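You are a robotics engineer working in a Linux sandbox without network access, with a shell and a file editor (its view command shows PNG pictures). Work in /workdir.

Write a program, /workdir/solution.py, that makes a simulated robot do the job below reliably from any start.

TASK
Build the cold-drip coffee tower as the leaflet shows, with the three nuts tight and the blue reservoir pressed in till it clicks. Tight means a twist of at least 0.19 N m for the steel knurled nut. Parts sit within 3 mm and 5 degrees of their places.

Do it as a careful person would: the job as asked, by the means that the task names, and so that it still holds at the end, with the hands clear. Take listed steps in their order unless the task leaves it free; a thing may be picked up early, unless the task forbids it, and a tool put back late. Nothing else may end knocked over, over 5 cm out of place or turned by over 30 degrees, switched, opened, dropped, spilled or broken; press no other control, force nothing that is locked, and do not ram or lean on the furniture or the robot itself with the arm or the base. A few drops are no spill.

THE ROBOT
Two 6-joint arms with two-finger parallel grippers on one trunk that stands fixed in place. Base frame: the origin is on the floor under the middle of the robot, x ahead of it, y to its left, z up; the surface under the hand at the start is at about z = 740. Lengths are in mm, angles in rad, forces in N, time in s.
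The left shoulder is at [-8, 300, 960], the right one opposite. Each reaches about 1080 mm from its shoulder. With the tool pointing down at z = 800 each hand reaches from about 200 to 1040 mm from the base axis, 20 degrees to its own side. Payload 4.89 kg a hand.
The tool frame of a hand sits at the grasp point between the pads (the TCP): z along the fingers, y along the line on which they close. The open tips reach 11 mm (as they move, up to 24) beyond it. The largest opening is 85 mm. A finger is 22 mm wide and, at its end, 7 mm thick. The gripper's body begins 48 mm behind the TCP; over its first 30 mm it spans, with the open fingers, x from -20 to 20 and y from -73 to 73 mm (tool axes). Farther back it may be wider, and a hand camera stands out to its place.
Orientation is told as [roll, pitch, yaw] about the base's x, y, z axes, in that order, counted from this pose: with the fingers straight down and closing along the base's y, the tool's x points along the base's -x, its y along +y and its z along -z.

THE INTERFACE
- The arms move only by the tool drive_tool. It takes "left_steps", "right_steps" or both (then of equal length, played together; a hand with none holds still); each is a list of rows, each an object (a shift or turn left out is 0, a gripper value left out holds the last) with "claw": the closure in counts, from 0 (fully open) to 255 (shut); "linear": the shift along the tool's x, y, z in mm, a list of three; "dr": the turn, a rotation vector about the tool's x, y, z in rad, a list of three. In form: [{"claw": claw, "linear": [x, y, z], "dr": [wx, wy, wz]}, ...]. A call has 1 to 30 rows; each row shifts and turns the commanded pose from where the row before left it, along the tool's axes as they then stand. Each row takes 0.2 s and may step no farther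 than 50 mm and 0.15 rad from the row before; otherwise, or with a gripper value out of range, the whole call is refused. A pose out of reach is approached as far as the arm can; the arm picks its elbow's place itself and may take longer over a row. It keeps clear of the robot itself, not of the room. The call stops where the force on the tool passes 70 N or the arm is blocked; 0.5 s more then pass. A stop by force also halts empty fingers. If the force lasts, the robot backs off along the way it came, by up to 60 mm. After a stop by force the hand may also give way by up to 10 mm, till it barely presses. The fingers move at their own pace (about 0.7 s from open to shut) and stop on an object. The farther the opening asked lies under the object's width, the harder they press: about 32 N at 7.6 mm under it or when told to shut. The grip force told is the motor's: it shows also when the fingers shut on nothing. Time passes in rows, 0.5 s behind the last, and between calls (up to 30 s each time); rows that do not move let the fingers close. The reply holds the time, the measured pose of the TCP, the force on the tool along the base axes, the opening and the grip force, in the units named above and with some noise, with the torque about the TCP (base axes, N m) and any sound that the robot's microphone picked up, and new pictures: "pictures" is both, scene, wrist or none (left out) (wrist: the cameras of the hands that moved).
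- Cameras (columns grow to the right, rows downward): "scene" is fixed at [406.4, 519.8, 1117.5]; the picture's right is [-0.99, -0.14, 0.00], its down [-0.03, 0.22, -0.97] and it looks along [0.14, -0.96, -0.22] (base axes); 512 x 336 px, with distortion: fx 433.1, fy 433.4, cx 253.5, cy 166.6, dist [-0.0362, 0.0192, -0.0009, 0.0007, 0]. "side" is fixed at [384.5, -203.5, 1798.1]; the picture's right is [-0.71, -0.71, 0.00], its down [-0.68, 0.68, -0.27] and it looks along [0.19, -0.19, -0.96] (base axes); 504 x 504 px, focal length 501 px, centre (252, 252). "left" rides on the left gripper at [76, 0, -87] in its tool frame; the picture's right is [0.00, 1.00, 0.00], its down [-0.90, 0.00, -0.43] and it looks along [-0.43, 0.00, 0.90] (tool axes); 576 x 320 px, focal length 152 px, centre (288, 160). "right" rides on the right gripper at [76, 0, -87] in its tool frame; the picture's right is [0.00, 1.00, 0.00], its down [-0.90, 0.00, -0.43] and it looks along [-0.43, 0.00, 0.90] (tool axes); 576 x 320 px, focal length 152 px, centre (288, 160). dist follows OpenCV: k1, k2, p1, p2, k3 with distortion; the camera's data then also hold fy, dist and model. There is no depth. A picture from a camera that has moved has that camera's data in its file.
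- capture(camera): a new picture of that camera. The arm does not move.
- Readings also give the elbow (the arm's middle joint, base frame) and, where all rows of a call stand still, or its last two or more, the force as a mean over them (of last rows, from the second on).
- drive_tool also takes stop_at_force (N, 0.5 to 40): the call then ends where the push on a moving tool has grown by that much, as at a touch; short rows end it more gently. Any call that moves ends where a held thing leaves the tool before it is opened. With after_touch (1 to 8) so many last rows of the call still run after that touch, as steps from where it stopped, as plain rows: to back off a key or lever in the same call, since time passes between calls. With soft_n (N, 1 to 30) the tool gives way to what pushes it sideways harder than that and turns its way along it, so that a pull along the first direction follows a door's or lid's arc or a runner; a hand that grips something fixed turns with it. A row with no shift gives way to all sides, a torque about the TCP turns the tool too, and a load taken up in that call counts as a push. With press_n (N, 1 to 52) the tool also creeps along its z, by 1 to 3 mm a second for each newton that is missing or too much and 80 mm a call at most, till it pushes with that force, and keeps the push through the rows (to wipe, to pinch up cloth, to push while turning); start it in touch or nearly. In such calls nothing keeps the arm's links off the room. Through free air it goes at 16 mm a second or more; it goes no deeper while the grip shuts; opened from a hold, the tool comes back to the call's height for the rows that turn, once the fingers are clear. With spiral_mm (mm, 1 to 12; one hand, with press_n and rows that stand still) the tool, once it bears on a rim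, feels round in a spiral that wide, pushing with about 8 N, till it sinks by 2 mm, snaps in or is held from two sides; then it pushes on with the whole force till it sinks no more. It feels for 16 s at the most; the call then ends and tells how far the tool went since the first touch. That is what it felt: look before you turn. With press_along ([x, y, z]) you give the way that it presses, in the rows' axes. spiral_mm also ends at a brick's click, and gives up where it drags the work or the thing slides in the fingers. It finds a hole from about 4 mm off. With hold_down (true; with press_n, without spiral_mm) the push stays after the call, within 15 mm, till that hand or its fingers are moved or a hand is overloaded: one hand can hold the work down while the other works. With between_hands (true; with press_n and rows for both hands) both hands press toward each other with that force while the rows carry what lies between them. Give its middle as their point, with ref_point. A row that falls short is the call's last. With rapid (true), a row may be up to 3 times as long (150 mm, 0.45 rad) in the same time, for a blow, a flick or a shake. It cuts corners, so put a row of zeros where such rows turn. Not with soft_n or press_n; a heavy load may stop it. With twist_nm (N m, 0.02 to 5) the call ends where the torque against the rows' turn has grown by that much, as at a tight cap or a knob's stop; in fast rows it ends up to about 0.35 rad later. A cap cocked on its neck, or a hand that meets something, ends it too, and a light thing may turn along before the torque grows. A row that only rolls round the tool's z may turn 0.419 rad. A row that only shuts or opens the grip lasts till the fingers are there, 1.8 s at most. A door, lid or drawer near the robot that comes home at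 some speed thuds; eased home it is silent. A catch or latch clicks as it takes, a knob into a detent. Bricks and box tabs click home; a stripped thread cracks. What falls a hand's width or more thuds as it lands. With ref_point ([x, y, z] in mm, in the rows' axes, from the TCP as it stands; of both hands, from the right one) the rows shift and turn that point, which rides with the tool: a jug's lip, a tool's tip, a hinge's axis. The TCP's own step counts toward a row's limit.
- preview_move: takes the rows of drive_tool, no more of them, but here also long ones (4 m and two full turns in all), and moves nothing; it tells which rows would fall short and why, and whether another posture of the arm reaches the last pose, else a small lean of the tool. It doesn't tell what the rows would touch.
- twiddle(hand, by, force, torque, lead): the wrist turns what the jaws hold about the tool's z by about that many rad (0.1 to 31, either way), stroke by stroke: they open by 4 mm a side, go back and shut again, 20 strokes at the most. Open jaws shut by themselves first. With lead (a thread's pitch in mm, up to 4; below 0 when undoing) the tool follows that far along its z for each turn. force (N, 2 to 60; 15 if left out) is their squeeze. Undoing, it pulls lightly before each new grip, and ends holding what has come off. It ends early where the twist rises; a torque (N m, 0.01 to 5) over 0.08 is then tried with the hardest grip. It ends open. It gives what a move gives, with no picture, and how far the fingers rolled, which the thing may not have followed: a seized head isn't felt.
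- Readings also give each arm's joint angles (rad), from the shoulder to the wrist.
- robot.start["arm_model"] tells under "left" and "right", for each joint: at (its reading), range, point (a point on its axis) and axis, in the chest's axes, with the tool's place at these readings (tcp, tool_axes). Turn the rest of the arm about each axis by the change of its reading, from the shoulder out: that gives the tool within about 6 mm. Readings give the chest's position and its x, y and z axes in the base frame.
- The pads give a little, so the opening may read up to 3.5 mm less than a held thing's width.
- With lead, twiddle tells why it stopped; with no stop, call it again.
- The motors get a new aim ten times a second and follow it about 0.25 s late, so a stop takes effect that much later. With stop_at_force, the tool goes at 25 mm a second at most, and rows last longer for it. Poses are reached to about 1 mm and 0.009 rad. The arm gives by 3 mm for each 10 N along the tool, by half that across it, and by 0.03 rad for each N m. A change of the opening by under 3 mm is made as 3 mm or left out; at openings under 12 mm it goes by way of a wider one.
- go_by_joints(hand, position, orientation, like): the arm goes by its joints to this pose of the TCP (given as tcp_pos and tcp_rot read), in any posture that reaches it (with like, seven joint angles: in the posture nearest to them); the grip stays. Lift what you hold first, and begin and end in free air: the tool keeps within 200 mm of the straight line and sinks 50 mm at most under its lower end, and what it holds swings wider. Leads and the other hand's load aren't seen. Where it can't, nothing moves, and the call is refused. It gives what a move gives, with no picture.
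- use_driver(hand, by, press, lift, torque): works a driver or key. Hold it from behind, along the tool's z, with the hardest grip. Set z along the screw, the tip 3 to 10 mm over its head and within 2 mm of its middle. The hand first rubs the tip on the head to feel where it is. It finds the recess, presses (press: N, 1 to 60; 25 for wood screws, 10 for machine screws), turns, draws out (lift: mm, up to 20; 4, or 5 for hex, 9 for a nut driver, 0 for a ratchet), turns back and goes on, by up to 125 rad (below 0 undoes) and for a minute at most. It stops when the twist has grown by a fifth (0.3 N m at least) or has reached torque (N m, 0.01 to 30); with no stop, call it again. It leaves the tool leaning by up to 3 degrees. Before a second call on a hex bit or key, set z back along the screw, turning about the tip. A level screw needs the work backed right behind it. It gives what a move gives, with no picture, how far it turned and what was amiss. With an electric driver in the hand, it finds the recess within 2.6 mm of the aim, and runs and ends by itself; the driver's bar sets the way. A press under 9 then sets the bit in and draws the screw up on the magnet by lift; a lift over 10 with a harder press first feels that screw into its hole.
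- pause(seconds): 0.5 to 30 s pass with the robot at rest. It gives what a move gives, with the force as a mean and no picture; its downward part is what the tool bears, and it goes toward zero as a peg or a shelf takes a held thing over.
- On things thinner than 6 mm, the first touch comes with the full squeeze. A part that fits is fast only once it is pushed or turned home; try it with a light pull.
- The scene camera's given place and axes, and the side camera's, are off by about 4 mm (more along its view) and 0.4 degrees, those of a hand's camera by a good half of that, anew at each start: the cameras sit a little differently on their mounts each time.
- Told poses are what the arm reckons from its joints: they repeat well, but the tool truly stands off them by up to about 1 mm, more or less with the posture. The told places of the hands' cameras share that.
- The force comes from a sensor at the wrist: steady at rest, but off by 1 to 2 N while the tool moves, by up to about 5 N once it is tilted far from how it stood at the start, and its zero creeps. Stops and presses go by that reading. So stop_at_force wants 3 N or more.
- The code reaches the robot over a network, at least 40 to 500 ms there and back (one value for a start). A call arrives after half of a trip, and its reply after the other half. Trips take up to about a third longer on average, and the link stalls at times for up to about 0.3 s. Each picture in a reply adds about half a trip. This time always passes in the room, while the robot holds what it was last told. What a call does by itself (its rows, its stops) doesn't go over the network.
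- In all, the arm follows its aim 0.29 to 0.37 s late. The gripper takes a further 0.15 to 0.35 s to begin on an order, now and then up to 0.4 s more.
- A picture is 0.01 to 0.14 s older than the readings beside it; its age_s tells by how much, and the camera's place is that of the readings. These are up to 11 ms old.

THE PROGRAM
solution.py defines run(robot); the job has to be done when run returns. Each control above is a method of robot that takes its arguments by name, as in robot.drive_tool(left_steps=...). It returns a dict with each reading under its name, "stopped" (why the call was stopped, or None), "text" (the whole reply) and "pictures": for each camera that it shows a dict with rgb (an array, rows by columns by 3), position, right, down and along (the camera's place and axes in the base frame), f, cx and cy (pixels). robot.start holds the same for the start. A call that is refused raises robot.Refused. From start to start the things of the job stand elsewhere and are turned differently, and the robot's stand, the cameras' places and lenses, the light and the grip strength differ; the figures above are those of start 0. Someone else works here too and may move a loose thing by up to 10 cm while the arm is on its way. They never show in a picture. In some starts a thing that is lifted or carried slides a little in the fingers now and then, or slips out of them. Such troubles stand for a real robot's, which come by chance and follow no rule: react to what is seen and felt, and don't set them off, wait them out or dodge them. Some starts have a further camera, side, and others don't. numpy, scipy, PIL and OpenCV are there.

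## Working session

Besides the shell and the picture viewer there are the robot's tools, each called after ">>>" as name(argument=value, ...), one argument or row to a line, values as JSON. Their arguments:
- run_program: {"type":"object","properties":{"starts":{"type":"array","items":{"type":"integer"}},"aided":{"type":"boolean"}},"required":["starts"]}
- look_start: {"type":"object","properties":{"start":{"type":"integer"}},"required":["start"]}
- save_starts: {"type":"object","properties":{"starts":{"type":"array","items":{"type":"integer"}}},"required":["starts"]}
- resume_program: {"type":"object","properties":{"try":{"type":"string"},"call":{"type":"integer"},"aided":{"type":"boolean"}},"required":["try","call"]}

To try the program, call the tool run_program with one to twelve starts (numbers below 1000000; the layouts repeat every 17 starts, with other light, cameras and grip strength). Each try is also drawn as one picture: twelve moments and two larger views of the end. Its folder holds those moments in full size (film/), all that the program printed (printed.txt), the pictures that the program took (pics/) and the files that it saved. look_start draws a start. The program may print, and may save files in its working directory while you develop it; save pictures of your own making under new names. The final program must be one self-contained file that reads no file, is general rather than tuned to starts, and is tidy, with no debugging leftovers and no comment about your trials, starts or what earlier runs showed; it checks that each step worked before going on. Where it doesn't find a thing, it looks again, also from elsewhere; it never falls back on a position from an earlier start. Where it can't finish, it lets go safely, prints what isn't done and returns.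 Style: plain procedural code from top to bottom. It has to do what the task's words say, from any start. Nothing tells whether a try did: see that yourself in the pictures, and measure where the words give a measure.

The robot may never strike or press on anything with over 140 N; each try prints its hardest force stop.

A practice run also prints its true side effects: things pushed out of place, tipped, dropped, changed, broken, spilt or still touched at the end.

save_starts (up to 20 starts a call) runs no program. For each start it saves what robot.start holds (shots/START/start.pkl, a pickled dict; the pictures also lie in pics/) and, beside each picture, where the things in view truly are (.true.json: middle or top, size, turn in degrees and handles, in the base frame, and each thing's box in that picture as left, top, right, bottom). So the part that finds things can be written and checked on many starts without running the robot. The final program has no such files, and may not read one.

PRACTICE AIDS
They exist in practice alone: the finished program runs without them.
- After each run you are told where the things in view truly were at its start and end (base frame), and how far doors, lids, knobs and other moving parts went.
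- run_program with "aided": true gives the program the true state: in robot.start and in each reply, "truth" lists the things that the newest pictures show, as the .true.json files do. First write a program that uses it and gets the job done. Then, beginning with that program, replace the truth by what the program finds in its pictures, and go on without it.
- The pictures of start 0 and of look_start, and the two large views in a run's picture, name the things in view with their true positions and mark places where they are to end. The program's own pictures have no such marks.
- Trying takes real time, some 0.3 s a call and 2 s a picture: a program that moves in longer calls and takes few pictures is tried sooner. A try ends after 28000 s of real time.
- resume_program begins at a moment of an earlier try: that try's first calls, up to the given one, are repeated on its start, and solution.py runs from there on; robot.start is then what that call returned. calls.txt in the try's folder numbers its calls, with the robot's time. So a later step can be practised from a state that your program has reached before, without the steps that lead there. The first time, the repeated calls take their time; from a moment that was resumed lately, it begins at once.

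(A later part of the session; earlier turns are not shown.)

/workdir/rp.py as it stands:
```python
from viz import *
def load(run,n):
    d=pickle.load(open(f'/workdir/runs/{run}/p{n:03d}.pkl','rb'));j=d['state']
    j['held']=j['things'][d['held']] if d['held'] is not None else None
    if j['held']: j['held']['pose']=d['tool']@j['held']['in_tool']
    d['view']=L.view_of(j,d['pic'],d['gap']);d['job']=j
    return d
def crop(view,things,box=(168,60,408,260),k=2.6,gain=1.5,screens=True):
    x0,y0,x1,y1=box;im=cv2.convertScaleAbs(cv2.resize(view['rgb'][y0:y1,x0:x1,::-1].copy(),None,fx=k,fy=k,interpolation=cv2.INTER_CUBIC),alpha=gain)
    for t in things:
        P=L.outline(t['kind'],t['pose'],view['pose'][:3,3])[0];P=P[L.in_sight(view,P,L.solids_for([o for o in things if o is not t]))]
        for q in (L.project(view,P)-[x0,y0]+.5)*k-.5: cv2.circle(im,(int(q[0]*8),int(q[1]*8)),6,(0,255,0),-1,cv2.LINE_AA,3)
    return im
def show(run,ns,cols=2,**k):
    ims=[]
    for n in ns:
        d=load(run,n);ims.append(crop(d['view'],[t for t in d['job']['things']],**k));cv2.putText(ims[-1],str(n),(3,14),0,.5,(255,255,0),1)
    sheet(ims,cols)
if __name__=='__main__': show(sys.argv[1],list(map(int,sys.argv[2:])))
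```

```bash
cd /workdir && cat src/60_act.py
```

```text
# ---------------------------------------------------------------- taking and putting

def feel_to(job, goal, step, limit, rest=0):
    """Moves toward the goal till the tool meets something; tells whether it did."""
    stopped = drive(job, rows_through(job["aim"], line(job["aim"], goal, step)) + [{}] * rest, stop_at_force=limit)
    note("  feel", np.round(here(job)[:3, 3] - goal[:3, 3], 1), force(job), stopped[:14]) if stopped else None  # dev
    check_grip(job)
    return bool(stopped)


def has_lost_grip(job):
    return job["held"] is not None and not -5.0 < gap(job) - job["held"]["grip"]["width"] < 2.5


def check_grip(job):
    if has_lost_grip(job):
        raise Trouble(f"the {job['held']['kind']} is not between the fingers")


def confirm(job, thing, views):
    """Checks that the newest view shows a thing where it was thought to be; gives the small motion by which it is off."""
    kind, pose, screens = thing["kind"], thing["pose"], screens_of(job, thing)
    freedom = np.diag([0.7, 0.7, 0.4, 0, 0, 0.01] if at_rest(kind, pose) is not None else [1, 1, 1, 0.02, 0.02, 0.02])
    near, score = fit(views[-1:], kind, pose, freedom, screens, (3, 2, 2))
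    far, far_score = fit(views[-1:], kind, pose, 6 * freedom, screens, (7, 5, 3, 2))
    match = colour_match(views[-1:], kind, near, screens)
    note(f"  confirm {score:.2f} {far_score:.2f} {match:.2f}", np.round(near[:3, 3] - pose[:3, 3], 1), *[np.round(far[:3, 3] - pose[:3, 3], 1)] * int(far_score > score + 0.05))  # dev
    if score + 0.5 * match < LEAST_MATCH or (far_score > score + 0.14 and differs(kind, near, far) > 3.5):
        raise Trouble(f"the {kind} is not where it was")
    return fit(views, kind, pose, freedom, screens, (3, 2, 2))[0] @ np.linalg.inv(pose)


def pinched(kind, in_tool):
    """A thing's pose in the tool once the pads have centred it and turned it flat against themselves."""
    if kind in STEPS:
        middle, axis = middle_of(kind, in_tool), unit(in_tool[:3, 2] * [1, 0, 1])
    else:
        middle, axis = carry(in_tool, [45, 0, 6]), unit(in_tool[:3, 2] * [1, 0, 1])
    side = np.array([0, np.sign(in_tool[1, 1]), 0])
    axes = np.stack([np.cross(side, axis), side, axis], 1)
    return frame(middle * [1, 0, 1] - axes @ carry(np.linalg.inv(in_tool), middle), axes)


def reach_for(job, thing, grip, hold):
    """Brings the open fingers round a thing, looking at it twice on the way; gives the motion by which it was off."""
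    kind, tool = thing["kind"], hold["pose"] @ grip["tool"]
    outside = shifted(tool, -hold["back"] * tool[:3, 2])
    travel(job, shifted(outside, hold["rise"] * UP), rest=2, opening=hold["opening"])
    views = [look(job)]
    if feel_to(job, shifted(confirm(job, thing, views) @ outside, (25 if hold["back"] else 45) * UP), 5, 6):
        raise Trouble(f"something is in the way to the {kind}")
    motion = confirm(job, thing, views + [look(job)])
    thing["pose"] = motion @ thing["pose"]
    if any(feel_to(job, motion @ goal, 4, 5) for goal in [outside] * bool(hold["back"]) + [tool]):
        if apart(here(job), motion @ tool)[0] > 2.5:
            raise Trouble(f"the fingers met something at the {kind}")
        move(job, shifted(here(job), 1.2 * UP))
    return motion


def pick_up(job, thing, grip, hold):
    kind, motion = thing["kind"], reach_for(job, thing, grip, hold)
    before = here(job)
    drive(job, [{"claw": 255}])
    thing.update(grip=grip, taken=hold, in_tool=pinched(kind, np.linalg.inv(before) @ motion @ hold["pose"]))
    job["held"] = thing
    note(f"  grip gap {gap(job):.1f} of {grip['width']}", force(job))  # dev
    check_grip(job)
    if feel_to(job, nudged(job, 10 * UP), 2.5, 15):
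        move(job, before)
        let_go(job, hold["opening"])
        raise Trouble(f"the {kind} does not come free")
    dev_drop(job, hold)  # dev
    move(job, nudged(job, (hold["rise"] - 9) * UP), 14, rest=2)
    see_in_hand(job, [look(job)], 1.0)


def see_in_hand(job, views, doubt=0.4):
    """Corrects how the held thing sits between the fingers, where it may have slid or swung."""
    check_grip(job)
    held, tool = job["held"], here(job)
    kind, pose, (x, y, z) = held["kind"], tool @ held["in_tool"], tool[:3, :3].T
    pads, views = carry(tool, [0, 0, finger_tip(gap(job)) - 8]), [dict(view, pose=tool @ job["mount"]) for view in views]

    def fitted(guess, shift, angle, reaches, slide=np.zeros(3)):
        lever = pads - middle_of(kind, guess)
        freedom = [np.r_[way, 0, 0, 0] for way in (shift * x, 0.15 * y, shift * z, slide)] \
            + [np.r_[np.cross(lever, axis), axis] for axis in (angle * y, 0.002 * x, 0.002 * z)]
        result, score = fit(views, kind, guess, np.array(freedom), (), reaches)
        return result, score + (0 if MADE_OF[kind] in PALE else 0.3 * colour_match(views, kind, result, []))

    swing = 0.015 if kind == "sleeve" else 0.005
    steady, score = fitted(pose, 0.6 * doubt, swing * doubt, (3, 2, 2))
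    ways = [unit(way - y * (way @ y)) for way in [-UP] + [sign * pose[:3, 2] for sign in (-1, 1) if pose[2, 2] < 0.9]]
    rivals = [fitted(shifted(pose, length * way), 0.5, 1.5 * swing, (3, 2, 2), 1.5 * way) for way in ways for length in range(2, 21, 3)]
    for angle in (-0.3, -0.12, 0, 0.12, 0.3):
        swung, swung_score = fitted(frame(pads, turn(angle * y)) @ shifted(pose, -pads), 0.7, 0.05, (5, 3, 2))
        rivals.append((swung, swung_score - 0.1 * (MADE_OF[kind] in PALE)))
    slid, slid_score = max(rivals, key=lambda result: result[1])
    note(f"  in hand {score:.2f} {slid_score:.2f}", np.round(steady[:3, 3] - pose[:3, 3], 1), *([np.round(slid[:3, 3] - pose[:3, 3], 1), np.round(turn_vector(slid[:3, :3] @ pose[:3, :3].T) @ y, 3)] * int(slid_score > score + 0.05)))  # dev
    held["in_tool"] = np.linalg.inv(tool) @ (slid if slid_score > score + 0.1 else steady)


def upright_at(job, seat):
    """The pose of the tool that brings the held thing to its seat with the least turn."""
    held = job["held"]
    pose = here(job) @ held["in_tool"]
    axes = axes_along(pose[:3, 2]).T @ pose[:3, :3] if held["kind"] in STEPS else seat[:3, :3]
    return frame(seat[:3, 3], axes) @ np.linalg.inv(held["in_tool"])


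def seen_seat(job, step, views):
    """The seat where these views show it, which makes up for what the arm is off by in this posture."""
    motion, score = fit_tower(job, views, 1.2, 0.01, (4, 3, 2))
    mouth = carry(seat_of(job, step), step["entry"] * UP)
    seen = carry(motion, mouth)
    if score < 0.4 or np.linalg.norm(seen - mouth) > 3.5:
        return None
    receiver = receiver_of(job, step)
    if receiver["kind"] != "tower":
        guess, screens = motion @ receiver["pose"], solids_for(thing for thing in built(job) if thing is not receiver)
        pose, score = fit([past_load(job, view) for view in views], receiver["kind"], guess, np.diag([0.7, 0.7, 0.4, 0, 0, 0]), screens, (3, 2))
        note(f"  receiver {score:.2f}", np.round(pose[:3, 3] - guess[:3, 3], 1))  # dev
        seen += pose[:3, 3] - guess[:3, 3]
    shift_tower(job, motion)
    return frame(seen - step["entry"] * UP, tower_pose(job)[:3, :3])


def rise_clear(job, limit=None, also=()):
    """Goes straight up till the fingers are free to open and shut; with a force limit, it tells whether it got stuck."""
    balls = carried_balls(job) if job["held"] else np.concatenate([hand_balls(85), hand_balls(40), hand_balls(0)])
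    column = [nudged(job, height * UP) for height in range(0, 300, 10)]
    rooms = clearance(column, balls, solids_of(job) + list(also))
    top = column[np.argmax(rooms >= min(12, rooms.max()))] if rooms.max() > 0 else column[0]
    return feel_to(job, top, 5, limit) if limit else move(job, top, 12)


def let_go(job, opening, back=0):
    held = job["held"]
    held["pose"] = here(job) @ held["in_tool"]
    job["held"] = None
    set_opening(job, opening)
    if back:
        feel_to(job, nudged(job, -back * here(job)[:3, 2]), 5, 10)
    note(f"  opened {gap(job):.1f}", force(job))  # dev
    feel_to(job, nudged(job, 20 * UP), 4, 10)


def held_at(job):
    """Where the foot of the held thing is."""
    return (here(job) @ job["held"]["in_tool"])[:3, 3]


def aim_for(job, foot):
    """The commanded pose that takes the foot of the held thing to this point, without a turn."""
    return frame(foot - held_at(job) + here(job)[:3, 3], job["aim"][:3, :3])


def enter(job, step, seat):
    """Lowers the held thing past the rim that takes it; each landing on the rim rules out the places round it."""
    held, mouth, sink = job["held"], carry(seat, step["entry"] * UP), min(step["entry"] / 2, 4.0)
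    offsets = floor_grid((-8, -8), (8.1, 8.1), 0.25) * [1, 1, 0]
    along_view = unit((mouth - (here(job) @ CAMERA)[:3, 3]) * [1, 1, 0])
    belief = (1 + (offsets @ along_view / 3.0) ** 2 + (offsets @ np.cross(UP, along_view) / 1.6) ** 2) ** -2.5
    for attempt in range(24):
        offset = offsets.reshape(-1, 3)[np.argmax(gaussian_filter(belief, 2.5))]
        follow(job, [aim_for(job, [*(mouth + offset)[:2], held_at(job)[2]])])
        touched = feel_to(job, aim_for(job, mouth + offset - (sink + 1.5) * UP), 0.8, 3)
        landed = held_at(job) - mouth
        note("  poke", np.round([landed @ along_view, landed @ np.cross(UP, along_view), landed[2]], 1))  # dev
        if not touched or landed[2] < -sink:
            return
        for place, doubt in ((landed * [1, 1, 0], 0.85), (offset, 0.4)):
            belief *= 1 - doubt * np.exp(-np.linalg.norm(offsets - place, axis=-1) ** 4)
        if landed[2] > 3:
            held["in_tool"] = np.linalg.inv(here(job)) @ shifted(here(job) @ held["in_tool"], -landed[2] * UP)
        move(job, nudged(job, max(3.5 - landed[2], 3.5) * UP), rest=1)
        if attempt % 4 == 3 or landed[2] > 3:
            see_in_hand(job, [look(job)], 0.2)
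    raise Trouble(f"the {held['kind']} finds no way in")


def lower_to(job, step, seat, unloaded):
    """Lowers the held thing bit by bit till it rests; it gives way to pushes from the side, and is wiggled where it catches."""
    wiggles, caught = 0, None
    while wiggles < 26:
        left = held_at(job)[2] - seat[2, 3]
        quick = left > 7 and not wiggles
        touched = feel_to(job, nudged(job, -(min(left - 4, 25) if quick else min(left + 6, 12)) * UP), 3 if quick else 1, 4.5, rest=2)
        if touched:
            drive(job, [{}] * 2)
        push, now = (force(job) - unloaded) * [1, 1, 0], held_at(job)[2] - seat[2, 3]
        note(f"  down {now:.1f}" + "T" * touched, *[np.round(push[:2], 1)] * int(np.linalg.norm(push) > 0.8))  # dev
        if now < -5 or (touched and now < (2.5 if wiggles < 4 else min(step["entry"] - 3, 12)) and np.linalg.norm(push) < 2.5):
            return
        if not touched or not wiggles or now < caught[1] - 2:
            wiggles, caught = 0, (job["aim"], now)
        if np.linalg.norm(push) > 0.8:
            move(job, nudged(job, unit(push) * min(0.35 * np.linalg.norm(push), 1.2)))
            caught = (job["aim"], now)
        if touched:
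            wiggles += 1
            foot, side = held_at(job), spun(frame(), 137 * wiggles)[:3, 0] * (0.5 + 0.035 * wiggles)
            twist = turn((0.006 + 0.0004 * wiggles) * (wiggles % 3 - 1) * (wiggles > 3) * (step["kind"] == "plate") * UP)
            follow(job, [nudged(job, 2 * UP), frame(foot + side + 2 * UP, twist) @ shifted(caught[0], -foot)])
    raise Trouble(f"the {step['kind']} does not go down")


def aside(job, tool):
    """A pose beside this one from which much of the tower shows past the hand and its load."""
    poses = [shifted(tool, 60 * way + height * UP) for way in ring(0) for height in (0, 30)]
    view, counts = past_load(job, job["view"]), []
    for pose, room in zip(poses, clearance(poses, carried_balls(job), solids_of(job))):
        eye = pose @ job["mount"]
        points = outline("tower", tower_pose(job), eye[:3, 3])[0]
        counts.append((room > 13) * in_sight(dict(view, pose=eye), points, []).sum() / np.linalg.norm(eye[:3, 3] - points.mean(0)))
    return poses[np.argmax(counts)] if max(counts) else tool


def hover(job, step, hold):
    """Brings the held thing over its seat, and gives that seat as it is seen from there."""
    turned = np.linalg.inv(hold["seat"]) @ hold["pose"]
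    for _ in range(2):
        seat = seat_of(job, step)
        travel(job, aside(job, shifted(seat @ turned @ job["held"]["grip"]["tool"], hold["rise"] * UP)), rest=2)
        views = [look(job)]
        see_in_hand(job, views)
        seat = seen_seat(job, step, views)
        if seat is not None:
            tool = upright_at(job, seat @ turned)
            travel(job, shifted(tool, hold["rise"] * UP))
            if feel_to(job, shifted(tool, (step["entry"] + 14) * UP), 5, 6, rest=2):
                raise Trouble("something is in the way to the seat")
            views.append(look(job))
            see_in_hand(job, views)
            seat = seen_seat(job, step, views)
        if seat is not None:
            return seat @ turned
        rise_clear(job)
        measure_tower(job)
    raise Trouble("the tower is not seen where it should be")


def insert(job, step, hold):
    """Carries the held thing to its seat on the tower and lowers it till it rests there."""
    seat = hover(job, step, hold)
    tool = upright_at(job, seat)
    move(job, shifted(tool, (held_at(job)[2] - seat[2, 3]) * UP), rest=3)
    unloaded = force(job)
    if step["kind"] == "nut":
        feel_to(job, aim_for(job, carry(seat, -8 * UP)), 0.8, 3)
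    else:
        enter(job, step, seat)
        if step["fall"]:
            feel_to(job, nudged(job, (seat[2, 3] + step["fall"] - held_at(job)[2]) * UP), 3, 5)
        else:
            lower_to(job, step, seat, unloaded)
    note("  seat", np.round(held_at(job) - seat[:3, 3], 1))  # dev


def twiddle(job, by, **options):
    """Turns the held nut by about this angle; tells why that was stopped, if it was."""
    job["reply"] = job["robot"].twiddle(hand="right", by=by, force=15, lead=np.copysign(1.25, by), **options)
    job["aim"] = here(job)
    note("  twiddle", np.round(here(job)[:3, 3], 1), job["reply"]["stopped"], job["reply"].get("fingers rolled"), job["reply"].get("heard"), gap(job))  # dev
    return job["reply"]["stopped"]


def screw_down(job):
    """Runs the nut down its thread till it is tight; one that binds early is taken off again."""
    rolled, stopped = 0.0, None
    while not stopped and rolled < 90:
        stopped = twiddle(job, 31, torque=NUT_TORQUE)
        rolled += max(abs(job["reply"]["fingers rolled"]), 1)
    if stopped and "torque asked" in stopped and rolled > 25:
        return
    while stopped and rolled > -10 and not twiddle(job, -31):
        rolled -= max(abs(job["reply"]["fingers rolled"]), 1)
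    drive(job, [{"claw": 255}])
    raise Trouble("the nut does not screw down")


def press_home(job):
    """Presses the reservoir into the dripper till it is heard to snap in."""
    down = (here(job)[:3, :3].T @ -UP).tolist()
    for options in ({"press_n": 32}, {"press_n": 36, "spiral_mm": 3}, {"press_n": 45}):
        if "snap" in job["heard"] or "click" in job["heard"]:
            return
        drive(job, [{}] * 10, press_along=down, **options)
        job["aim"] = here(job)
        note("  press", np.round(here(job)[:3, 3], 1), job["reply"]["stopped"], force(job), job["heard"])  # dev
    if "snap" not in job["heard"] and "click" not in job["heard"]:
        raise Trouble("the reservoir does not click in")
```

```bash
cd /workdir && ./lg 017_start2 4 6 5000; echo; ./lg 017_start3 4 6 5000; echo; ./lg 017_start6 5 8 5000
```

```text
# 4 call 178 p36 p37 p38; tw .55 [-.1 .7 -.3] [.001 .004 -.005];plate final -15 10/10 [888 -419 740] tilt 0 t=377 p39; cf .71 .72 .79 [.7 -.1 -.1] p40; cf .60 .61 .73 [.6 -.1 -.1]; grip gap 28.0 of 28.0 [.79 1.21 .39];!! plate: S 8 : the held thing left the tool p41 p42 p43 p44;search bar1.06 rac0.88 res0.97t90 spr1.00 dri1.05t90 sle1.08 sle0.97 sle0.97 pla1.03 cov0.98 cyl0.91 fil0.86 nut0.94 nut0.84 nut0.75 pla1.04 [];plate final 30 6/10 [865 -384 740] tilt 0 t=422 p45; cf .66 .67 .78 [-.5 -.1 -.5] p46; cf .65 .63 .77 [-.6 -.4 -.6]; grip gap 28.0 of 28.0 [2.63 1.89 -1.41] p47; ih .81 .81 [.4 0 -.3] p48; ih .72 .72 [-.1 0 .1]; tw .55 [-.6 .5 -.3] [0 .001 .005] p49; ih .76 .76 [-.2 0 .1]; tw .54 [.1 -.5 -1.1] [.001 .003 -.006];[.1 -.3 -6.1];d89.2;d64.5;d39.0;d14.6 [-.5 .6];d3.2 [-.2 1];d.9T; seat [-.5 .1 .9]; opened 34.0 [1.08 1.73 -.44] p50; tw .32 [.5 -.1 -.3] [0 0 -.003]; seen .55 .52 [.1 .4 -.7] 1.7 p51 p52 p53; tw .34 [-.3 .3 -.2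] [.002 .005 .004]; tw .34 [-.3 .3 -.2] [.002 .005 .004];!! plate: the tw cannot be made out p54 p55 p56; tw .39 [-.2 .2 -.3] [.001 .004 .005]; tw .39 [-.2 .2 -.3] [.001 .004 .005];!! plate: the tw cannot be made out p57 p58 p59 p60 p61 p62 p63 p64 p65;search bar1.04 rac0.96 res0.95t90 spr0.92 dri1.00t90 sle1.15 sle1.02 sle0.97 pla1.01 cov1.02 cyl0.82 fil0.90 nut0.90 nut0.76 nut0.72 ['plate'] p66 p67 p68; tw .40 [-.1 .1 -.4] [.001 .004 .005]; tw .40 [-.1 .1 -.4] [.001 .004 .005] p69 p70 p71; seen .54 .72 [.7 .8 -1] 1.7; seen .22 .60 [.6 1.2 -.9] 2.3; seen .24 .39 [.3 1 0] 1.4; seen .19 .22 [1 1.2 .1] 1.8; seen .16 .09 [.3 .5 -0] .8; seen .16 .01 [-.2 .3 -.1] .9; seen .15 -.02 [.2 .4 .1] .7; seen .14 -.05 [0 .5 -.1] 1.0; seen .14 -.05 [.2 .2 -.2] .7; seen .14 -.03 [.2 .4 -0] .7; seen .15 -.03 [-.1 .3 -.2] 1.4; seen .13 -.03 [.2 .2 .1] .9; seen .14 -.01 [.2 .3 .3] .5; seen .13 -.02 [0 .5 .4] 1.1; seen .12 .00 [0 -.3 -.1] .9; seen .11 .01 [0 -.4 -.4] .7; seen .11 .02 [-.3 -.4 -.2] .9; seen .12 -.00 [-.2 -.2 -.1] .6; seen .12 -.05 [.2 0 -0] .3; seen .10 -.02 [-.2 -.1 -.2] .6; seen .12 -.06 [-.1 0 -.1] .9; seen .11 -.07 [.2 .2 -.6] 1.8; seen .13 -.06 [.6 -.6 .1] 1.2; seen .10 -.03 [-.7 0 -.2] 1.1; seen .10 -.07 [.2 -.2 -.1] .4; seen .00 -.07 [0 0 0] .0; seen .00 .00 [0 0 0] .0; seen .00 .00 [0 0 0] .0; tw .37 [-.3 .3 -.6] [.002 .004 -.002]; seen .54 .72 [.6 .7 -.5] 1.4;plate park 0 8/10 [875 -212 740] tilt 0 t=581 p72; cf .69 .69 .78 [.2 1.1 -.2] p73; cf .63 .64 .78 [.1 1.3 -.4]; grip gap .0 of 28.0 [.54 1.18 2.82];!! plate: the plate is not between the fingers p74 p75 p76 p77;search bar1.04 rac0.96 res0.95t90 spr0.92 dri1.00t90 sle1.15 sle1.02 sle0.97 cov1.02 cyl0.82 fil0.90 nut0.90 nut0.76 nut0.72 pla0.90 pla0.99 [];plate park 0 10/10 [876 -209 740] tilt 0 t=630 p78; cf .66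 .67 .79 [-.3 .2 -.3] p79; cf .61 .61 .79 [-.1 -.1 -.4]; grip gap .0 of 28.0 [.88 1.04 3.55];!! plate: the plate is not between the fingers p80 p81 p82 p83;search bar1.04 rac0.96 res0.95t90 spr0.92 dri1.00t90 sle1.15 sle1.02 sle0.97 cov1.02 cyl0.82 fil0.90 nut0.90 nut0.76 nut0.72 pla0.90 pla0.98 [];plate park 0 10/10 [876 -208 740] tilt 0 t=688 p84; cf .68 .69 .80 [0 -.1 -.2] p85; cf .08 .08 -.23 [.3 -.9 .1];!! plate: the plate is not where it was p86 p87 p88 p89 p90 p91 p92 p93 p94;search bar1.04 rac0.95 res0.97t90 spr0.91 dri1.04t90 sle1.17 sle1.01 sle1.00 pla0.99 pla0.50 cov0.97 cyl0.85 fil0.87 nut0.90 nut0.75 nut0.70 [] p95 p96 p97 p98;search bar1.04 rac0.95 res0.97t90 spr0.91 dri1.04t90 sle1.17 sle1.01 sle1.00 pla0.50 cov0.97 cyl0.85 fil0.87 nut0.90 nut0.75 nut0.70 pla0.99 [] p99 p100 p101; tw .55 [0 .2 .3] [.002 .003 -.004] p102 p103 p104 p105;search bar1.04 rac0.95 res0.97t90 spr0.91 dri1.04t90 sle1.17 sle1.01 sle1.00 cov0.97 cyl0.85 fil0.87 nut0.90 nut0.75 nut0.70 pla0.99 pla0.56 [];plate park -15 10/10 [733 -243 845] tilt 0 t=813 p106; cf .42 .44 .05 [.1 -.6 0];!! plate: the plate is not where it was p107 p108 p109; tw .64 [-1.1 -.2 -.9] [.003 .006 .003] p110 p111 p112 p113;search bar1.04 rac0.95 res0.97t90 spr0.91 dri1.04t90 sle1.17 sle1.01 sle1.00 cov0.97 cyl0.85 fil0.87 nut0.90 nut0.75 nut0.70 pla0.99 pla0.57 [];plate park -15 10/10 [734 -244 844] tilt 0 t=876 p114; cf .48 .49 .05 [-.6 -.3 -.2] p115; cf .50 .51 .21 [-.3 0 -.2]; grip gap 28.0 of 28.0 [.98 1.14 .92] p116; ih .12 .16 [.2 -.3 .2] p117; ih .74 .77 [0 .1 .1]; opened 40.7 [.23 .03 -.32];plate final -15 10/10 [483 -179 740] tilt 0 t=932 p118; cf .64 .64 .67 [.2 .4 .1] p119; cf .70 .71 .69 [.4 -.2 -.1]; grip gap 28.0 of 28.0 [.37 -.34 -.23] p120; ih .76 .76 [-.1 -.1 -.4] p121; ih .52 .54 [-.1 .1 -.1];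 tw .60 [0 .3 -.3] [0 .002 .002] p122; ih .52 .54 [0 0 0]; tw .59 [-.3 .1 -.4] [0 .002 0];[.2 .2 -3.9];d91.3;d65.9;d40.8;d15.7;d4.6 [.1 -1.1];d-.2T; seat [-.1 .5 -.2]; opened 33.6 [.9 .95 .08] p123; tw .39 [0 -.1 -.4] [0 .001 -.002]; seen .48 .23 [.1 .8 -.7] 2.0 p124 p125 p126; tw .36 [-.4 -.4 -.6] [.002 .005 -.003]; tw .36 [-.4 -.4 -.6] [.002 .005 -.003];!! plate: the tw cannot be made out p127 p128 p129; tw .39 [-.8 -.1 -.7] [.004 .005 -.002]; t



# 4 call 178 p36 p37 p38; tw .46 [.2 .2 -0] [0 -.001 -.001]; tw .46 [-.5 .4 0] [0 -.001 .002];plate final -15 9/10 [874 -178 740] tilt 0 t=376 p39; cf .65 .67 .76 [-.3 .6 .2] p40; cf .64 .64 .74 [-.3 .6 .2]; grip gap 28.1 of 28.0 [.82 -.65 1.08] p41; ih .72 .77 [.1 .2 .6] [.2 .2 1.9] -.061 p42; ih .42 .43 [0 .1 0]; tw .57 [1.3 1 .4] [0 0 -.001] p43; ih .42 .47 [0 .2 0]; tw .54 [-.2 -.4 .4] [-.002 .001 -.002];[-.6 0 -6.2];d89.6;d64.5;d39.1;d13.8 [.8 .8];d4.6;d.2T; seat [-.9 -.9 .2]; opened 33.6 [1.07 -.98 1.28] p44; tw .39 [-.8 -.2 .7] [-.002 .001 .002]; seen .58 .33 [-.6 -1.2 -.6] 1.6 p45 p46 p47; tw .34 [-.7 -.3 -.5] [0 -.002 .007]; tw .34 [-.7 -.3 -.5] [0 -.002 .007];!! plate: the tw cannot be made out p48 p49 p50; tw .35 [-.7 -.8 -.5] [-.002 -.003 .005]; tw .35 [-.7 -.8 -.5] [-.002 -.003 .005];!! plate: the tw cannot be made out p51 p52 p53; tw .36 [-.6 -.7 -.1] [-.002 -.004 .004]; tw .36 [-.6 -.7 -.1] [-.002 -.004 .004];!! plate: the tw cannot be made out p54 p55 p56 p57 p58 p59 p60 p61 p62;search bar0.93 rac0.88 res0.95t70 spr0.99 dri1.10 sle1.17 sle0.98 sle0.90 pla1.00 cov1.11 cyl0.69 fil0.90 nut0.85 nut0.84 nut0.80 ['plate'] p63 p64 p65; tw .36 [-.6 -.6 .2] [-.001 -.003 .01]; tw .36 [-.6 -.6 .2] [-.001 -.003 .01];!! plate: the tw cannot be made out p66 p67 p68; tw .36 [-.6 -.7 -.3] [-.002 -.003 .008]; tw .36 [-.6 -.7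 -.3] [-.002 -.003 .008];!! plate: the tw cannot be made out p69 p70 p71; tw .35 [-.4 -.5 -.3] [-.001 -.003 .004]; tw .35 [-.4 -.5 -.3] [-.001 -.003 .004];!! plate: the tw cannot be made out p72 p73 p74 p75 p76 p77 p78 p79 p80;search bar0.92 rac0.90 res0.91t70 spr0.99 dri1.09 sle1.17 sle0.98 sle0.92 pla1.00 cov1.13 cyl0.70 fil0.90 nut0.86 nut0.85 nut0.79 ['plate'] p81 p82 p83; tw .36 [-.6 -.5 .4] [0 -.002 .012]; tw .36 [-.6 -.5 .4] [0 -.002 .012];!! plate: the tw cannot be made out p84 p85 p86; tw .34 [-.6 -.7 -.5] [-.001 -.004 .007]; tw .34 [-.6 -.7 -.5] [-.001 -.004 .007];!! plate: the tw cannot be made out p87 p88 p89; tw .35 [-.6 -.4 -.2] [-.001 -.003 .003]; tw .35 [-.6 -.4 -.2] [-.001 -.003 .003];!! plate: the tw cannot be made out p90 p91 p92 p93 p94 p95 p96 p97 p98;search bar0.93 rac0.90 res0.93t70 spr1.00 dri1.10 sle1.18 sle0.99 sle0.93 pla1.01 cov1.12 cyl0.69 fil0.89 nut0.87 nut0.86 nut0.76 ['plate'] p99 p100 p101; tw .35 [-.8 -.8 .4] [-.001 -.001 .011]; tw .35 [-.8 -.8 .4] [-.001 -.001 .011];!! plate: the tw cannot be made out;CRASH e: the tw cannot be made out;;During handling of the above exception, another exception occurred:;;Traceback (most recent call last):; File "solution.py", line 2065, in run; try: _run2(robot); ~~~~~^^^^^^^; File "solution.py", line 2077, in _run2; if not cfg: return _run(spy); ~~~~^^^^^; File "solution.py", line 2009, in run; do_step(job, step); ~~~~~~~^^^^^^^^^^^; File "solution.py", line 2063, in do_step; _do(job,step); ~~~^^^^^^^^^^; File "solution.py", line 1986, in do_step; dev_trouble(job) # dev; ~~~~~~~~~~~^^^^^; File "solution.py", line 2037, in dev_trouble; if _DEV['troubles']>_DEV.get('most',9) or job['reply']['time']>_DEV.get('until',2700): raise SystemExit('dev abort'); ^^^^^^^^^^^^^^^^^^^^^^^^^^^^^;SystemExit: dev abort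;;!! CRASH SystemExit('dev abort');



# 5 call 208;cylinder final 0 10/10 [567 -241 740] tilt 0 t=417 p45; cf .44 .44 .72 [-.3 -.1 -.1] p46; cf .40 .41 .86 [-.4 .1 -.2]; grip gap 49.2 of 50 [-.37 -.35 -.17] p47; ih .38 .38 [.3 0 -.2] p48; ih .44 .45 [.1 0 -0]; tw .54 [.8 -.7 -.2] [-.001 0 -.005]; receiver .55 [.1 -.3 -0] p49; ih .49 .49 [0 0 -.1]; tw .53 [-.5 0 .4] [-.002 0 .006]; receiver .55 [.2 -.6 -.3];[.5 0 -5.9];d3.7 [1.2 .6];d-.6T; seat [.6 .2 -.6]; opened 55.9 [-.26 -.45 -.1] p50; tw .54 [.2 0 -.4] [-.002 -.001 -.004]; seen .58 .35 [0 -.3 -.1] .4; seated TRUE [1 .1 0] t0;
# 6 call 235;filter final 0 10/5 [485 -235 740] tilt 0 t=463 p51; cf .54 .54 .59 [.1 -.1 -0] p52; cf .53 .54 .59 [-.2 -.1 -.1]; grip gap 11.5 of 11.6 [.05 .11 .28] p53; ih .56 .55 [-.1 0 -0] p54; ih .49 .49 [-.1 .1 -0]; tw .53 [-.1 .1 .1] [0 -.001 .002]; receiver .63 [.2 -.1 0] p55; ih .51 .51 [0 0 0]; tw .55 [.1 -.3 -.3] [-.001 0 0]; receiver .67 [.3 -.3 -.2];[.2 -.1 -5.8]; seat [.2 -.4 8.2]; opened 17.7 [-.21 -.42 .04] p56; tw .57 [.2 -.1 -.5] [-.001 -.001 -.001]; seen .47 .27 [-.3 -.4 .3] 1.3 p57 p58 p59; tw .47 [-.4 .1 -.3] [-.002 .002 -.002]; tw .47 [-.4 .1 -.3] [-.002 .002 -.002] p60 p61 p62; seen .31 .17 [.3 -.6 -.7] 1.0; seen .22 .16 [-.2 -.4 -1.4] 1.7; seen .18 .11 [-.2 -.6 -.7] .9; seen .17 .08 [-.6 0 .8] 1.2; seen .17 .10 [-1 .7 .4] 1.3; seen .16 .07 [-.7 .3 .4] .9; seen .17 .06 [-.3 .5 .5] .7; seen .19 .07 [.9 .4 0] 1.1; seen .17 .07 [.4 .2 -.6] 1.1; seen .14 .03 [.6 0 -.5] .9; seen .15 -.01 [.9 .3 -.7] 1.1; seen .17 -.02 [0 -.4 .1] .5; tw .48 [0 -.1 -.9] [-.002 0 -.001]; seen .31 .17 [.3 -.8 .2] 1.0 p63 p64 p65 p66;search bar1.12 rac0.90 res0.95t79 spr1.02 dri1.22 sle1.02 sle1.01 sle0.99 pla1.10 cov1.15 nut0.91 nut0.86 nut0.65 ['filter'] p67 p68 p69 p70 p71 p72 p73 p74 p75;search bar1.13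 rac0.95 res0.96t79 spr1.05 dri1.22 sle1.21 sle1.03 sle0.98 pla1.10 cov1.15 nut0.84 nut0.84 nut0.69 ['filter'] p76 p77 p78;search bar1.13 rac0.95 res0.96t79 spr1.05 dri1.22 sle1.03 pla1.10 cov1.15 nut0.84 nut0.84 nut0.69 sle1.25 sle1.21 ['filter'] p79 p80 p81;search bar1.13 rac0.95 res0.96t79 dri1.22 sle1.03 pla1.10 cov1.15 nut0.84 nut0.84 nut0.69 sle1.25 sle1.21 spr1.04 ['filter'] p82 p83 p84;search bar1.13 rac0.95 res0.96t79 dri1.22 sle1.03 pla1.10 cov1.15 nut0.84 nut0.84 sle1.25 sle1.21 spr1.04 nut0.65 ['filter'] p85 p86 p87;search bar1.13 rac0.95 res0.96t79 dri1.22 sle1.03 pla1.10 cov1.15 nut0.84 sle1.25 sle1.21 spr1.04 nut0.65 nut0.93 ['filter'] p88 p89 p90;search bar1.13 rac0.95 res0.96t79 dri1.22 sle1.03 pla1.10 cov1.15 nut0.84 sle1.25 sle1.21 spr1.04 nut0.65 nut0.93 ['filter'] p91 p92 p93;search bar1.13 rac0.95 res0.96t79 dri1.22 sle1.03 pla1.10 cov1.15 nut0.84 sle1.25 sle1.21 spr1.04 nut0.65 nut0.93 ['filter'] p94 p95 p96;search bar1.13 rac0.95 res0.96t79 dri1.22 sle1.03 pla1.10 cov1.15 nut0.84 sle1.25 sle1.21 spr1.04 nut0.65 nut0.93 ['filter'] p97 p98 p99;search bar1.13 rac0.95 res0.96t79 dri1.22 sle1.03 pla1.10 cov1.15 nut0.84 sle1.25 sle1.21 spr1.04 nut0.65 nut0.93 ['filter'];!! filter: no filter is to be found p100 p101 p102; tw .52 [.1 -.2 0] [-.001 .002 -.002] p103 p104 p105; seen .46 .26 [.3 -.5 -.8] 1.1; seen .31 .28 [.5 -.5 .6] .9; seen .29 .28 [.3 -.6 -3.1] 3.3; seen .22 .27 [.1 -.4 -1.5] 1.5; seen .19 .26 [.1 -.5 -.6] 1.1; seen .18 .24 [-.6 .2 -.7] 1.2; seen .18 .22 [-.7 -.5 -.4] 1.0; seen .20 .19 [.4 -.6 1.6] 1.8; seen .19 .18 [.3 -.3 -1.7] 1.9; seen .16 .11 [-.2 -.5 .6] .8; seen .17 .09 [.1 -.2 -1] 1.4; seen .15 .08 [.2 -.3 -.7] 1.1; tw .50 [.1 .2 -.8] [0 0 .003]; seen .46 .26 [.1 -.6 -.1] .8 p106 p107 p108 p109;search bar1.13 rac0.95 res0.96t79 dri1.22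 sle1.03 pla1.10 cov1.15 nut0.84 sle1.25 sle1.21 spr1.04 nut0.65 nut0.93 ['filter'] p110 p111 p112 p113 p114 p115 p116 p117 p118;search bar1.13 rac0.94 res0.95t79 spr1.04 dri1.20 sle1.23 sle1.03 sle0.98 pla1.10 cov1.12 nut0.89 nut0.88 nut0.69 ['filter'] p119 p120 p121;search bar1.13 rac0.94 res0.95t79 spr1.04 dri1.20 sle1.03 pla1.10 cov1.12 nut0.89 nut0.88 nut0.69 sle1.24 sle1.19 ['filter'] p122 p123 p124;search bar1.13 rac0.94 res0.95t79 dri1.20 sle1.03 pla1.10 cov1.12 nut0.89 nut0.88 nut0.69 sle1.24 sle1.19 spr1.05 ['filter'] p125 p126 p127;search bar1.13 rac0.94 res0.95t79 dri1.20 sle1.03 pla1.10 cov1.12 nut0.89 nut0.88 sle1.24 sle1.19 spr1.05 nut0.68 ['filter'] p128 p129 p130;search bar1.13 rac0.94 res0.95t79 dri1.20 sle1.03 pla1.10 cov1.12 nut0.88 sle1.24 sle1.19 spr1.05 nut0.68 nut0.92 ['filter'] p131 p132 p133;search bar1.13 rac0.94 res0.95t79 dri1.20 sle1.03 pla1.10 cov1.12 nut0.88 sle1.24 sle1.19 spr1.05 nut0.68 nut0.92 ['filter'] p134 p135 p136;search bar1.13 rac0.94 res0.95t79 dri1.20 sle1.03 pla1.10 cov1.12 nut0.88 sle1.24 sle1.19 spr1.05 nut0.68 nut0.92 ['filter'] p137 p138 p139;search bar1.13 rac0.94 res0.95t79 dri1.20 sle1.03 pla1.10 cov1.12 nut0.88 sle1.24 sle1.19 spr1.05 nut0.68 nut0.92 ['filter'] p140 p141 p142;search bar1.13 rac0.94 res0.95t79 dri1.20 sle1.03 pla1.10 cov1.12 nut0.88 sle1.24 sle1.19 spr1.05 nut0.68 nut0.92 ['filter'];!! filter: no filter is to be found p143 p144 p145; tw .51 [-.1 .2 .3] [.001 .001 .003] p146 p147 p148; seen .43 .29 [.3 -.5 -.8] 1.0; seen .31 .30 [.4 -.7 .6] 1.0; seen .28 .30 [.3 -.6 -2.7] 2.8; seen .21 .29 [.1 -.6 -1.2] 1.4; seen .17 .27 [0 -.4 .3] .6; seen .17 .25 [.4 -.8 -.4] 1.0; seen .18 .24 [-.6 -.9 -.3] 1.1; seen .20 .19 [.6 -.5 1.4] 1.6; seen .19 .18 [.3 -.6 -1.5] 1.8; seen .15 .11 [.2 -.5 .7] 1.0; seen .16 .09 [0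 -.4 -1.1] 1.4; seen .15 .09 [.1 -.4 -.5] .7; tw .51 [0 .2 -.5] [.001 .001 .001]; seen .44 .29 [.1 -.6 -.3] .7 p149 p150 p151 p152;search bar1.13 rac0.94 res0.95t79 dri1.20 s
```

```bash
cd /workdir; ls runs | tail -30; cat viz.py | head -40; cat tseat.py
```

```text
007_start15
007_start16
008_start0
009_start0
010_start0
011_start12
012_start12
012_start7
013_start12
014_start12
014_start15
014_start7
014_start9
015_start12
016_start12
016_start15
016_start7
016_start9
017_start0
017_start1
017_start10
017_start11
017_start13
017_start14
017_start2
017_start3
017_start4
017_start5
017_start6
017_start8
import numpy as np,cv2,pickle,sys
sys.path.insert(0,'/workdir')
import lib as L
np.set_printoptions(precision=2,suppress=True,linewidth=200)
def tile(view,things,centre,size=330,span=None,gain=1.4,text=''):
    p=L.project(view,np.array(centre,float));d=np.linalg.norm(centre-view['pose'][:3,3])
    half=(span or 50)*view['f']/max((centre-view['pose'][:3,3])@view['pose'][:3,2],20);k=size/2/half
    A=np.array([[k,0,size/2-k*p[0]],[0,k,size/2-k*p[1]]])
    im=cv2.convertScaleAbs(cv2.warpAffine(view['rgb'][:,:,::-1].copy(),A,(size,size),flags=cv2.INTER_CUBIC),alpha=gain)
    for kind,pose in things:
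        P=L.outline(kind,pose,view['pose'][:3,3])[0];P=P[L.in_sight(view,P,[])]
        for q in L.project(view,P)@A[:,:2].T+A[:,2]:
            if abs(q).max()<5000: cv2.circle(im,(int(q[0]*8),int(q[1]*8)),9,(0,255,0),-1,cv2.LINE_AA,3)
    cv2.putText(im,text,(3,14),0,.45,(255,255,0),1)
    return im
def sheet(ims,n,path='/workdir/v/a.png'):
    ims=list(ims)
    while len(ims)%n: ims.append(ims[0]*0)
    cv2.imwrite(path,np.vstack([np.hstack(ims[i:i+n]) for i in range(0,len(ims),n)]))
def survey(s):
    pics,tr=pickle.load(open(f'/workdir/data/survey{s}.pkl','rb'));m=L.find_mount(pics)
    return [L.make_view(p,m,85) for p in pics],m
def whole(view,things,k=2,gain=1.3):
    im=cv2.convertScaleAbs(cv2.resize(view['rgb'][:,:,::-1].copy(),None,fx=k,fy=k,interpolation=cv2.INTER_CUBIC),alpha=gain)
    for kind,pose in things:
        P=L.outline(kind,pose,view['pose'][:3,3])[0];P=P[L.in_sight(view,P,[])]
        for q in (L.project(view,P)+.5)*k-.5: cv2.circle(im,(int(q[0]*8),int(q[1]*8)),6,(0,255,0),-1,cv2.LINE_AA,3)
    return im
from rp import *
import re
for run in sys.argv[1:]:
    txt=open(f'runs/{run}/log.txt').read().split('== step ')[1:]
    for i,t in enumerate(txt):
        m=re.findall(r'pic (\d+)\n  tower (\S+).*\n  seated (\S+)',t)
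        if not m: continue
        n=int(m[-1][0]);d=load(run,n);job=d['job'];th=job['things'][-1];v=d['view']
        mo,sc=L.fit_tower(job,[v],1.5,.01,(4,3,2));F=np.diag([1,1,1.5,.03,.03,.005]);S=L.screens_of(job,th)
        def rate(v,g,S):
            p,s=L.fit([v],th['kind'],g,F,S,(4,3,2));return f"{s:.2f}/{L.colour_match([v],th['kind'],p,S):.2f} d{L.differs(th['kind'],p,g):.1f}"
        a=rate(v,mo@th['pose'],S);up=rate(v,L.shifted(mo@th['pose'],6*L.UP),S)
        e=load(run,n-2);b=rate(L.past_load(e['job'],e['view']),th['pose'],S)
        print(i,th['kind'][:3],'tw',m[-1][1],f'{sc:.2f}','| there',a,'| +6',up,'| absent',b)
```

```bash
cd /workdir && ./lg 017_start8 3 3 3000; ./lg 017_start8 1 2 900; echo; V=1 ./lg 017_start8 3 3 1500; cat runs/017_start8/printed.txt | head -20
```

```text
# 3 call 1537;sleeve final 38 10/8 [463 -608 752] tilt 0 t=2668 p196; cf .72 .72 .90 [-.1 .1 -.2] p197; cf .78 .78 .91 [.3 0 0]; grip gap 15.9 of 16 [2.2 -4.31 .85] p198; ih .95 1.05 [.3 -.3 .5] [5.1 -5.1 -.4] -.288 p199; ih .96 .97 [0 0 -0]; tw .48 [-.3 .2 .5] [-.002 -.001 .011] p200; ih 1.06 1.08 [0 0 -.1]; tw .51 [.4 0 .5] [-.001 0 .002];[-.7 -.4 .1];[.7 -.3 .4];[-1.8 .5 .3];[2.5 .2 .2] p201; ih 1.11 1.14 [0 0 -0];[-.2 .3 .4];[-2.2 -.4 .2];[1.1 1.3 .3];[.8 -1.5 .4] p202; ih 1.14 1.15 [0 0 -0];[-.8 -1.2 .2];[-1.4 .9 .3];[-3.4 .3 .4];[2.5 -.8 .1] p203; ih 1.13 1.14 [0 0 -0];[3.5 .7 -.2];[-2.8 -1.6 .3];[-.3 1.8 .1];[1.8 1.6 .3] p204; ih 1.15 1.16 [0 0 -0];[-3.1 2.2 .3];[4.9 -.6 -1.6];[-4.9 -1 -.5];[1.6 0 .2] p205; ih 1.14 1.17 [0 0 -0];[-.2 -2.4 .2];[1.7 -2.7 -.1];[-5.5 1.6 -2.2];[3.7 -1.9 -.4] p206; ih 1.02 1.09 [0 0 -0] [.2 .1 -1.3] -.004;!! sleeve: the sleeve finds no way in;CRASH ble: the sleeve finds no way in;;During handling of the above exception, another exception occurred:;;Traceback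 (most recent call last):; File "solution.py", line 2065, in run; try: _run2(robot); ~~~~~^^^^^^^; File "solution.py", line 2077, in _run2; if not cfg: return _run(spy); ~~~~^^^^^; File "solution.py", line 2009, in run; do_step(job, step); ~~~~~~~^^^^^^^^^^^; File "solution.py", line 2063, in do_step; _do(job,step); ~~~^^^^^^^^^^; File "solution.py", line 1986, in do_step; dev_trouble(job) # dev; ~~~~~~~~~~~^^^^^; File "solution.py", line 2037, in dev_trouble; if _DEV['troubles']>_DEV.get('most',9) or job['reply']['time']>_DEV.get('until',2700): raise SystemExit('dev abort'); ^^^^^^^^^^^^^^^^^^^^^^^^^^^^^;SystemExit: dev abort;;!! CRASH SystemExit('dev abort');


# 1 call 131;sleeve final 38 10/8 [407 -560 752] tilt 0 t=303 p51; cf .61 .65 .61 [0 -.7 .2] p52; cf .53 .53 .50 [-.5 -.2 -0]; grip gap 15.2 of 16 [1.77 -2.95 1.49] p53; ih .69 .93 [.1 -.2 -0] [.2 -.5 -5.5] -.006 p54; ih .97 .97 [-.1 .1 -0]; tw .59 [-.5 .2 .3] [-.002 .001 -.004] p55; ih .94 .96 [0 .1 -.1]; tw .60 [.2 -.5 .5] [-.002 0 -.002];[.2 0 -5.4];d174.6;d149.3;d124.5;d99.1;d78.0T;d68.1;d43.1;d18.1;d3.9;d-1.1T; seat [.2 0 -1.1]; opened 21.8 [-.92 -.23 -1.32] p56; tw .54 [.3 -.2 .7] [-.001 -.002 -.001]; seen .72 .78 [-1.5 -.4 -.3] 1.6; seated TRUE [.2 -.2 0] t0;
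# 2 call 167;sleeve final 38 10/8 [408 -514 752] tilt 0 t=384 p57; cf .54 .53 .81 [.5 .2 -0] p58; cf .58 .62 .78 [0 0 -.1]; grip gap 15.2 of 16 [1.79 -2.61 1.83] p59; ih .82 1.08 [.1 -.4 .5] [1.9 -7.2 -.5] -.296 p60; ih 1.02 1.02 [0 0 0]; tw .50 [.5 -.2 .3] [0 0 -.001] p61; ih 1.10 1.09 [0 0 -0]; tw .51 [0 -.1 .4] [-.001 0 -.002];[-.6 -.2 .1];[.4 -.1 .2];[-1.5 0 .1];[1.7 -.3 .1] p62; ih 1.05 1.13 [0 0 -0] [.2 -.1 -1] -.004;[-.4 .9 -0];[-.1 -1 .1];[1.3 1.3 .2];[-3.1 -.2 -0] p63; ih 1.08 1.10 [0 0 -0];[3.3 .2 -.3];[-2.2 -1.1 -0];[-2 .9 -0];[1.3 -1.6 -0] p64; ih 1.09 1.13 [0 0 -0];[2.7 -.6 -.1];[2.5 1.5 0];[-.7 1.6 0];[-3.7 1.2 -.1] p65; ih 1.08 1.13 [0 0 -0] [.2 -.1 -1] -.004;[-.8 -1.8 -.2];[-5.6 -.5 -4.7];d196.6T [-2.5 2.1];d191.7T [-2.9 1.1];d186.9T [-1.4 1];d180.7T [-2.5 1.1];d175.0T [-1.9 1.8];d168.8T [-2.9 2.2];d162.5T [-1.5 1.5];d155.7T;d146.3 [-2.3 1.5];d121.1 [-1.7 1.6];d95.5;d70.5



# 3 call 1537;sleeve final 38 10/8 [463 -608 752] tilt 0 t=2668 p196; cf .72 .72 .90 [-.1 .1 -.2] p197; cf .78 .78 .91 [.3 0 0]; grip gap 15.9 of 16 [2.2 -4.31 .85] p198; ih .95 1.05 [.3 -.3 .5] [5.1 -5.1 -.4] -.288 p199; ih .96 .97 [0 0 -0]; tw .48 [-.3 .2 .5] [-.002 -.001 .011] p200; ih 1.06 1.08 [0 0 -.1]; tw .51 [.4 0 .5] [-.001 0 .002]; feel [-.4 -.7 5.6] [.9 -1.6 .9] S;[-.7 -.4 .1]; feel [.1 -.4 5.9] [.8 -2 -.4] S;[.7 -.3 .4]; feel [-.3 -.1 5.8] [.6 -3 .1] S;[-1.8 .5 .3]; feel [.5 .2 5.7] [1 -2.2 .1] S;[2.5 .2 .2] p201; ih 1.11 1.14 [0 0 -0]; feel [0 -.6 5.9] [.7 -2 -.4] S;[-.2 .3 .4]; feel [-.3 .2 5.7] [1.5 -2 -.7] S;[-2.2 -.4 .2]; feel [0 .1 5.8] [1.3 -2 -.4] S;[1.1 1.3 .3]; feel [-.6 -.6 5.9] [.8 -1.7 .6] S;[.8 -1.5 .4] p202; ih 1.14 1.15 [0 0 -0]; feel [-.1 .3 5.7] [1.7 -2.4 .8] S;[-.8 -1.2 .2]; feel [.1 -.7 5.8] [.4 -1.1 0] S;[-1.4 .9 .3]; feel [.2 0 5.9] [1 -1.9 .3] S;[-3.4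 .3 .4]; feel [-.1 0 5.6] [1.2 -2.3 .3] S;[2.5 -.8 .1] p203; ih 1.13 1.14 [0 0 -0]; feel [-.4 .2 5.3] [1.6 -1.6 .5] S;[3.5 .7 -.2]; feel [.1 -.1 5.8] [.8 -2.3 -.2] S;[-2.8 -1.6 .3]; feel [0 -.2 5.6] [.4 -1.8 .1] S;[-.3 1.8 .1]; feel [-.3 -.2 5.8] [1.1 -2.7 .5] S;[1.8 1.6 .3] p204; ih 1.15 1.16 [0 0 -0]; feel [-.6 .2 5.8] [1.5 -1.7 .2] S;[-3.1 2.2 .3]; feel [.4 .5 3.9] [1.2 -1.2 -.1] S;[4.9 -.6 -1.6]; feel [-.1 -.7 5] [0 -2.2 -.3] S;[-4.9 -1 -.5]; feel [0 .4 5.7] [0 -2.7 -.1] S;[1.6 0 .2] p205; ih 1.14 1.17 [0 0 -0]; feel [.1 -.1 5.7] [.1 -2.1 -.2] S;[-.2 -2.4 .2]; feel [-.1 -.6 5.4] [0 -3 .3] S;

sleeve: the sleeve is not where it was
sleeve: the sleeve does not go down
sleeve: the sleeve does not go down
sleeve: the sleeve does not go down
sleeve: the sleeve does not go down
sleeve: the sleeve is not where it was
sleeve: the sleeve does not go down
sleeve: the tower cannot be made out
sleeve: the sleeve finds no way in
CRASH SystemExit('dev abort')
```

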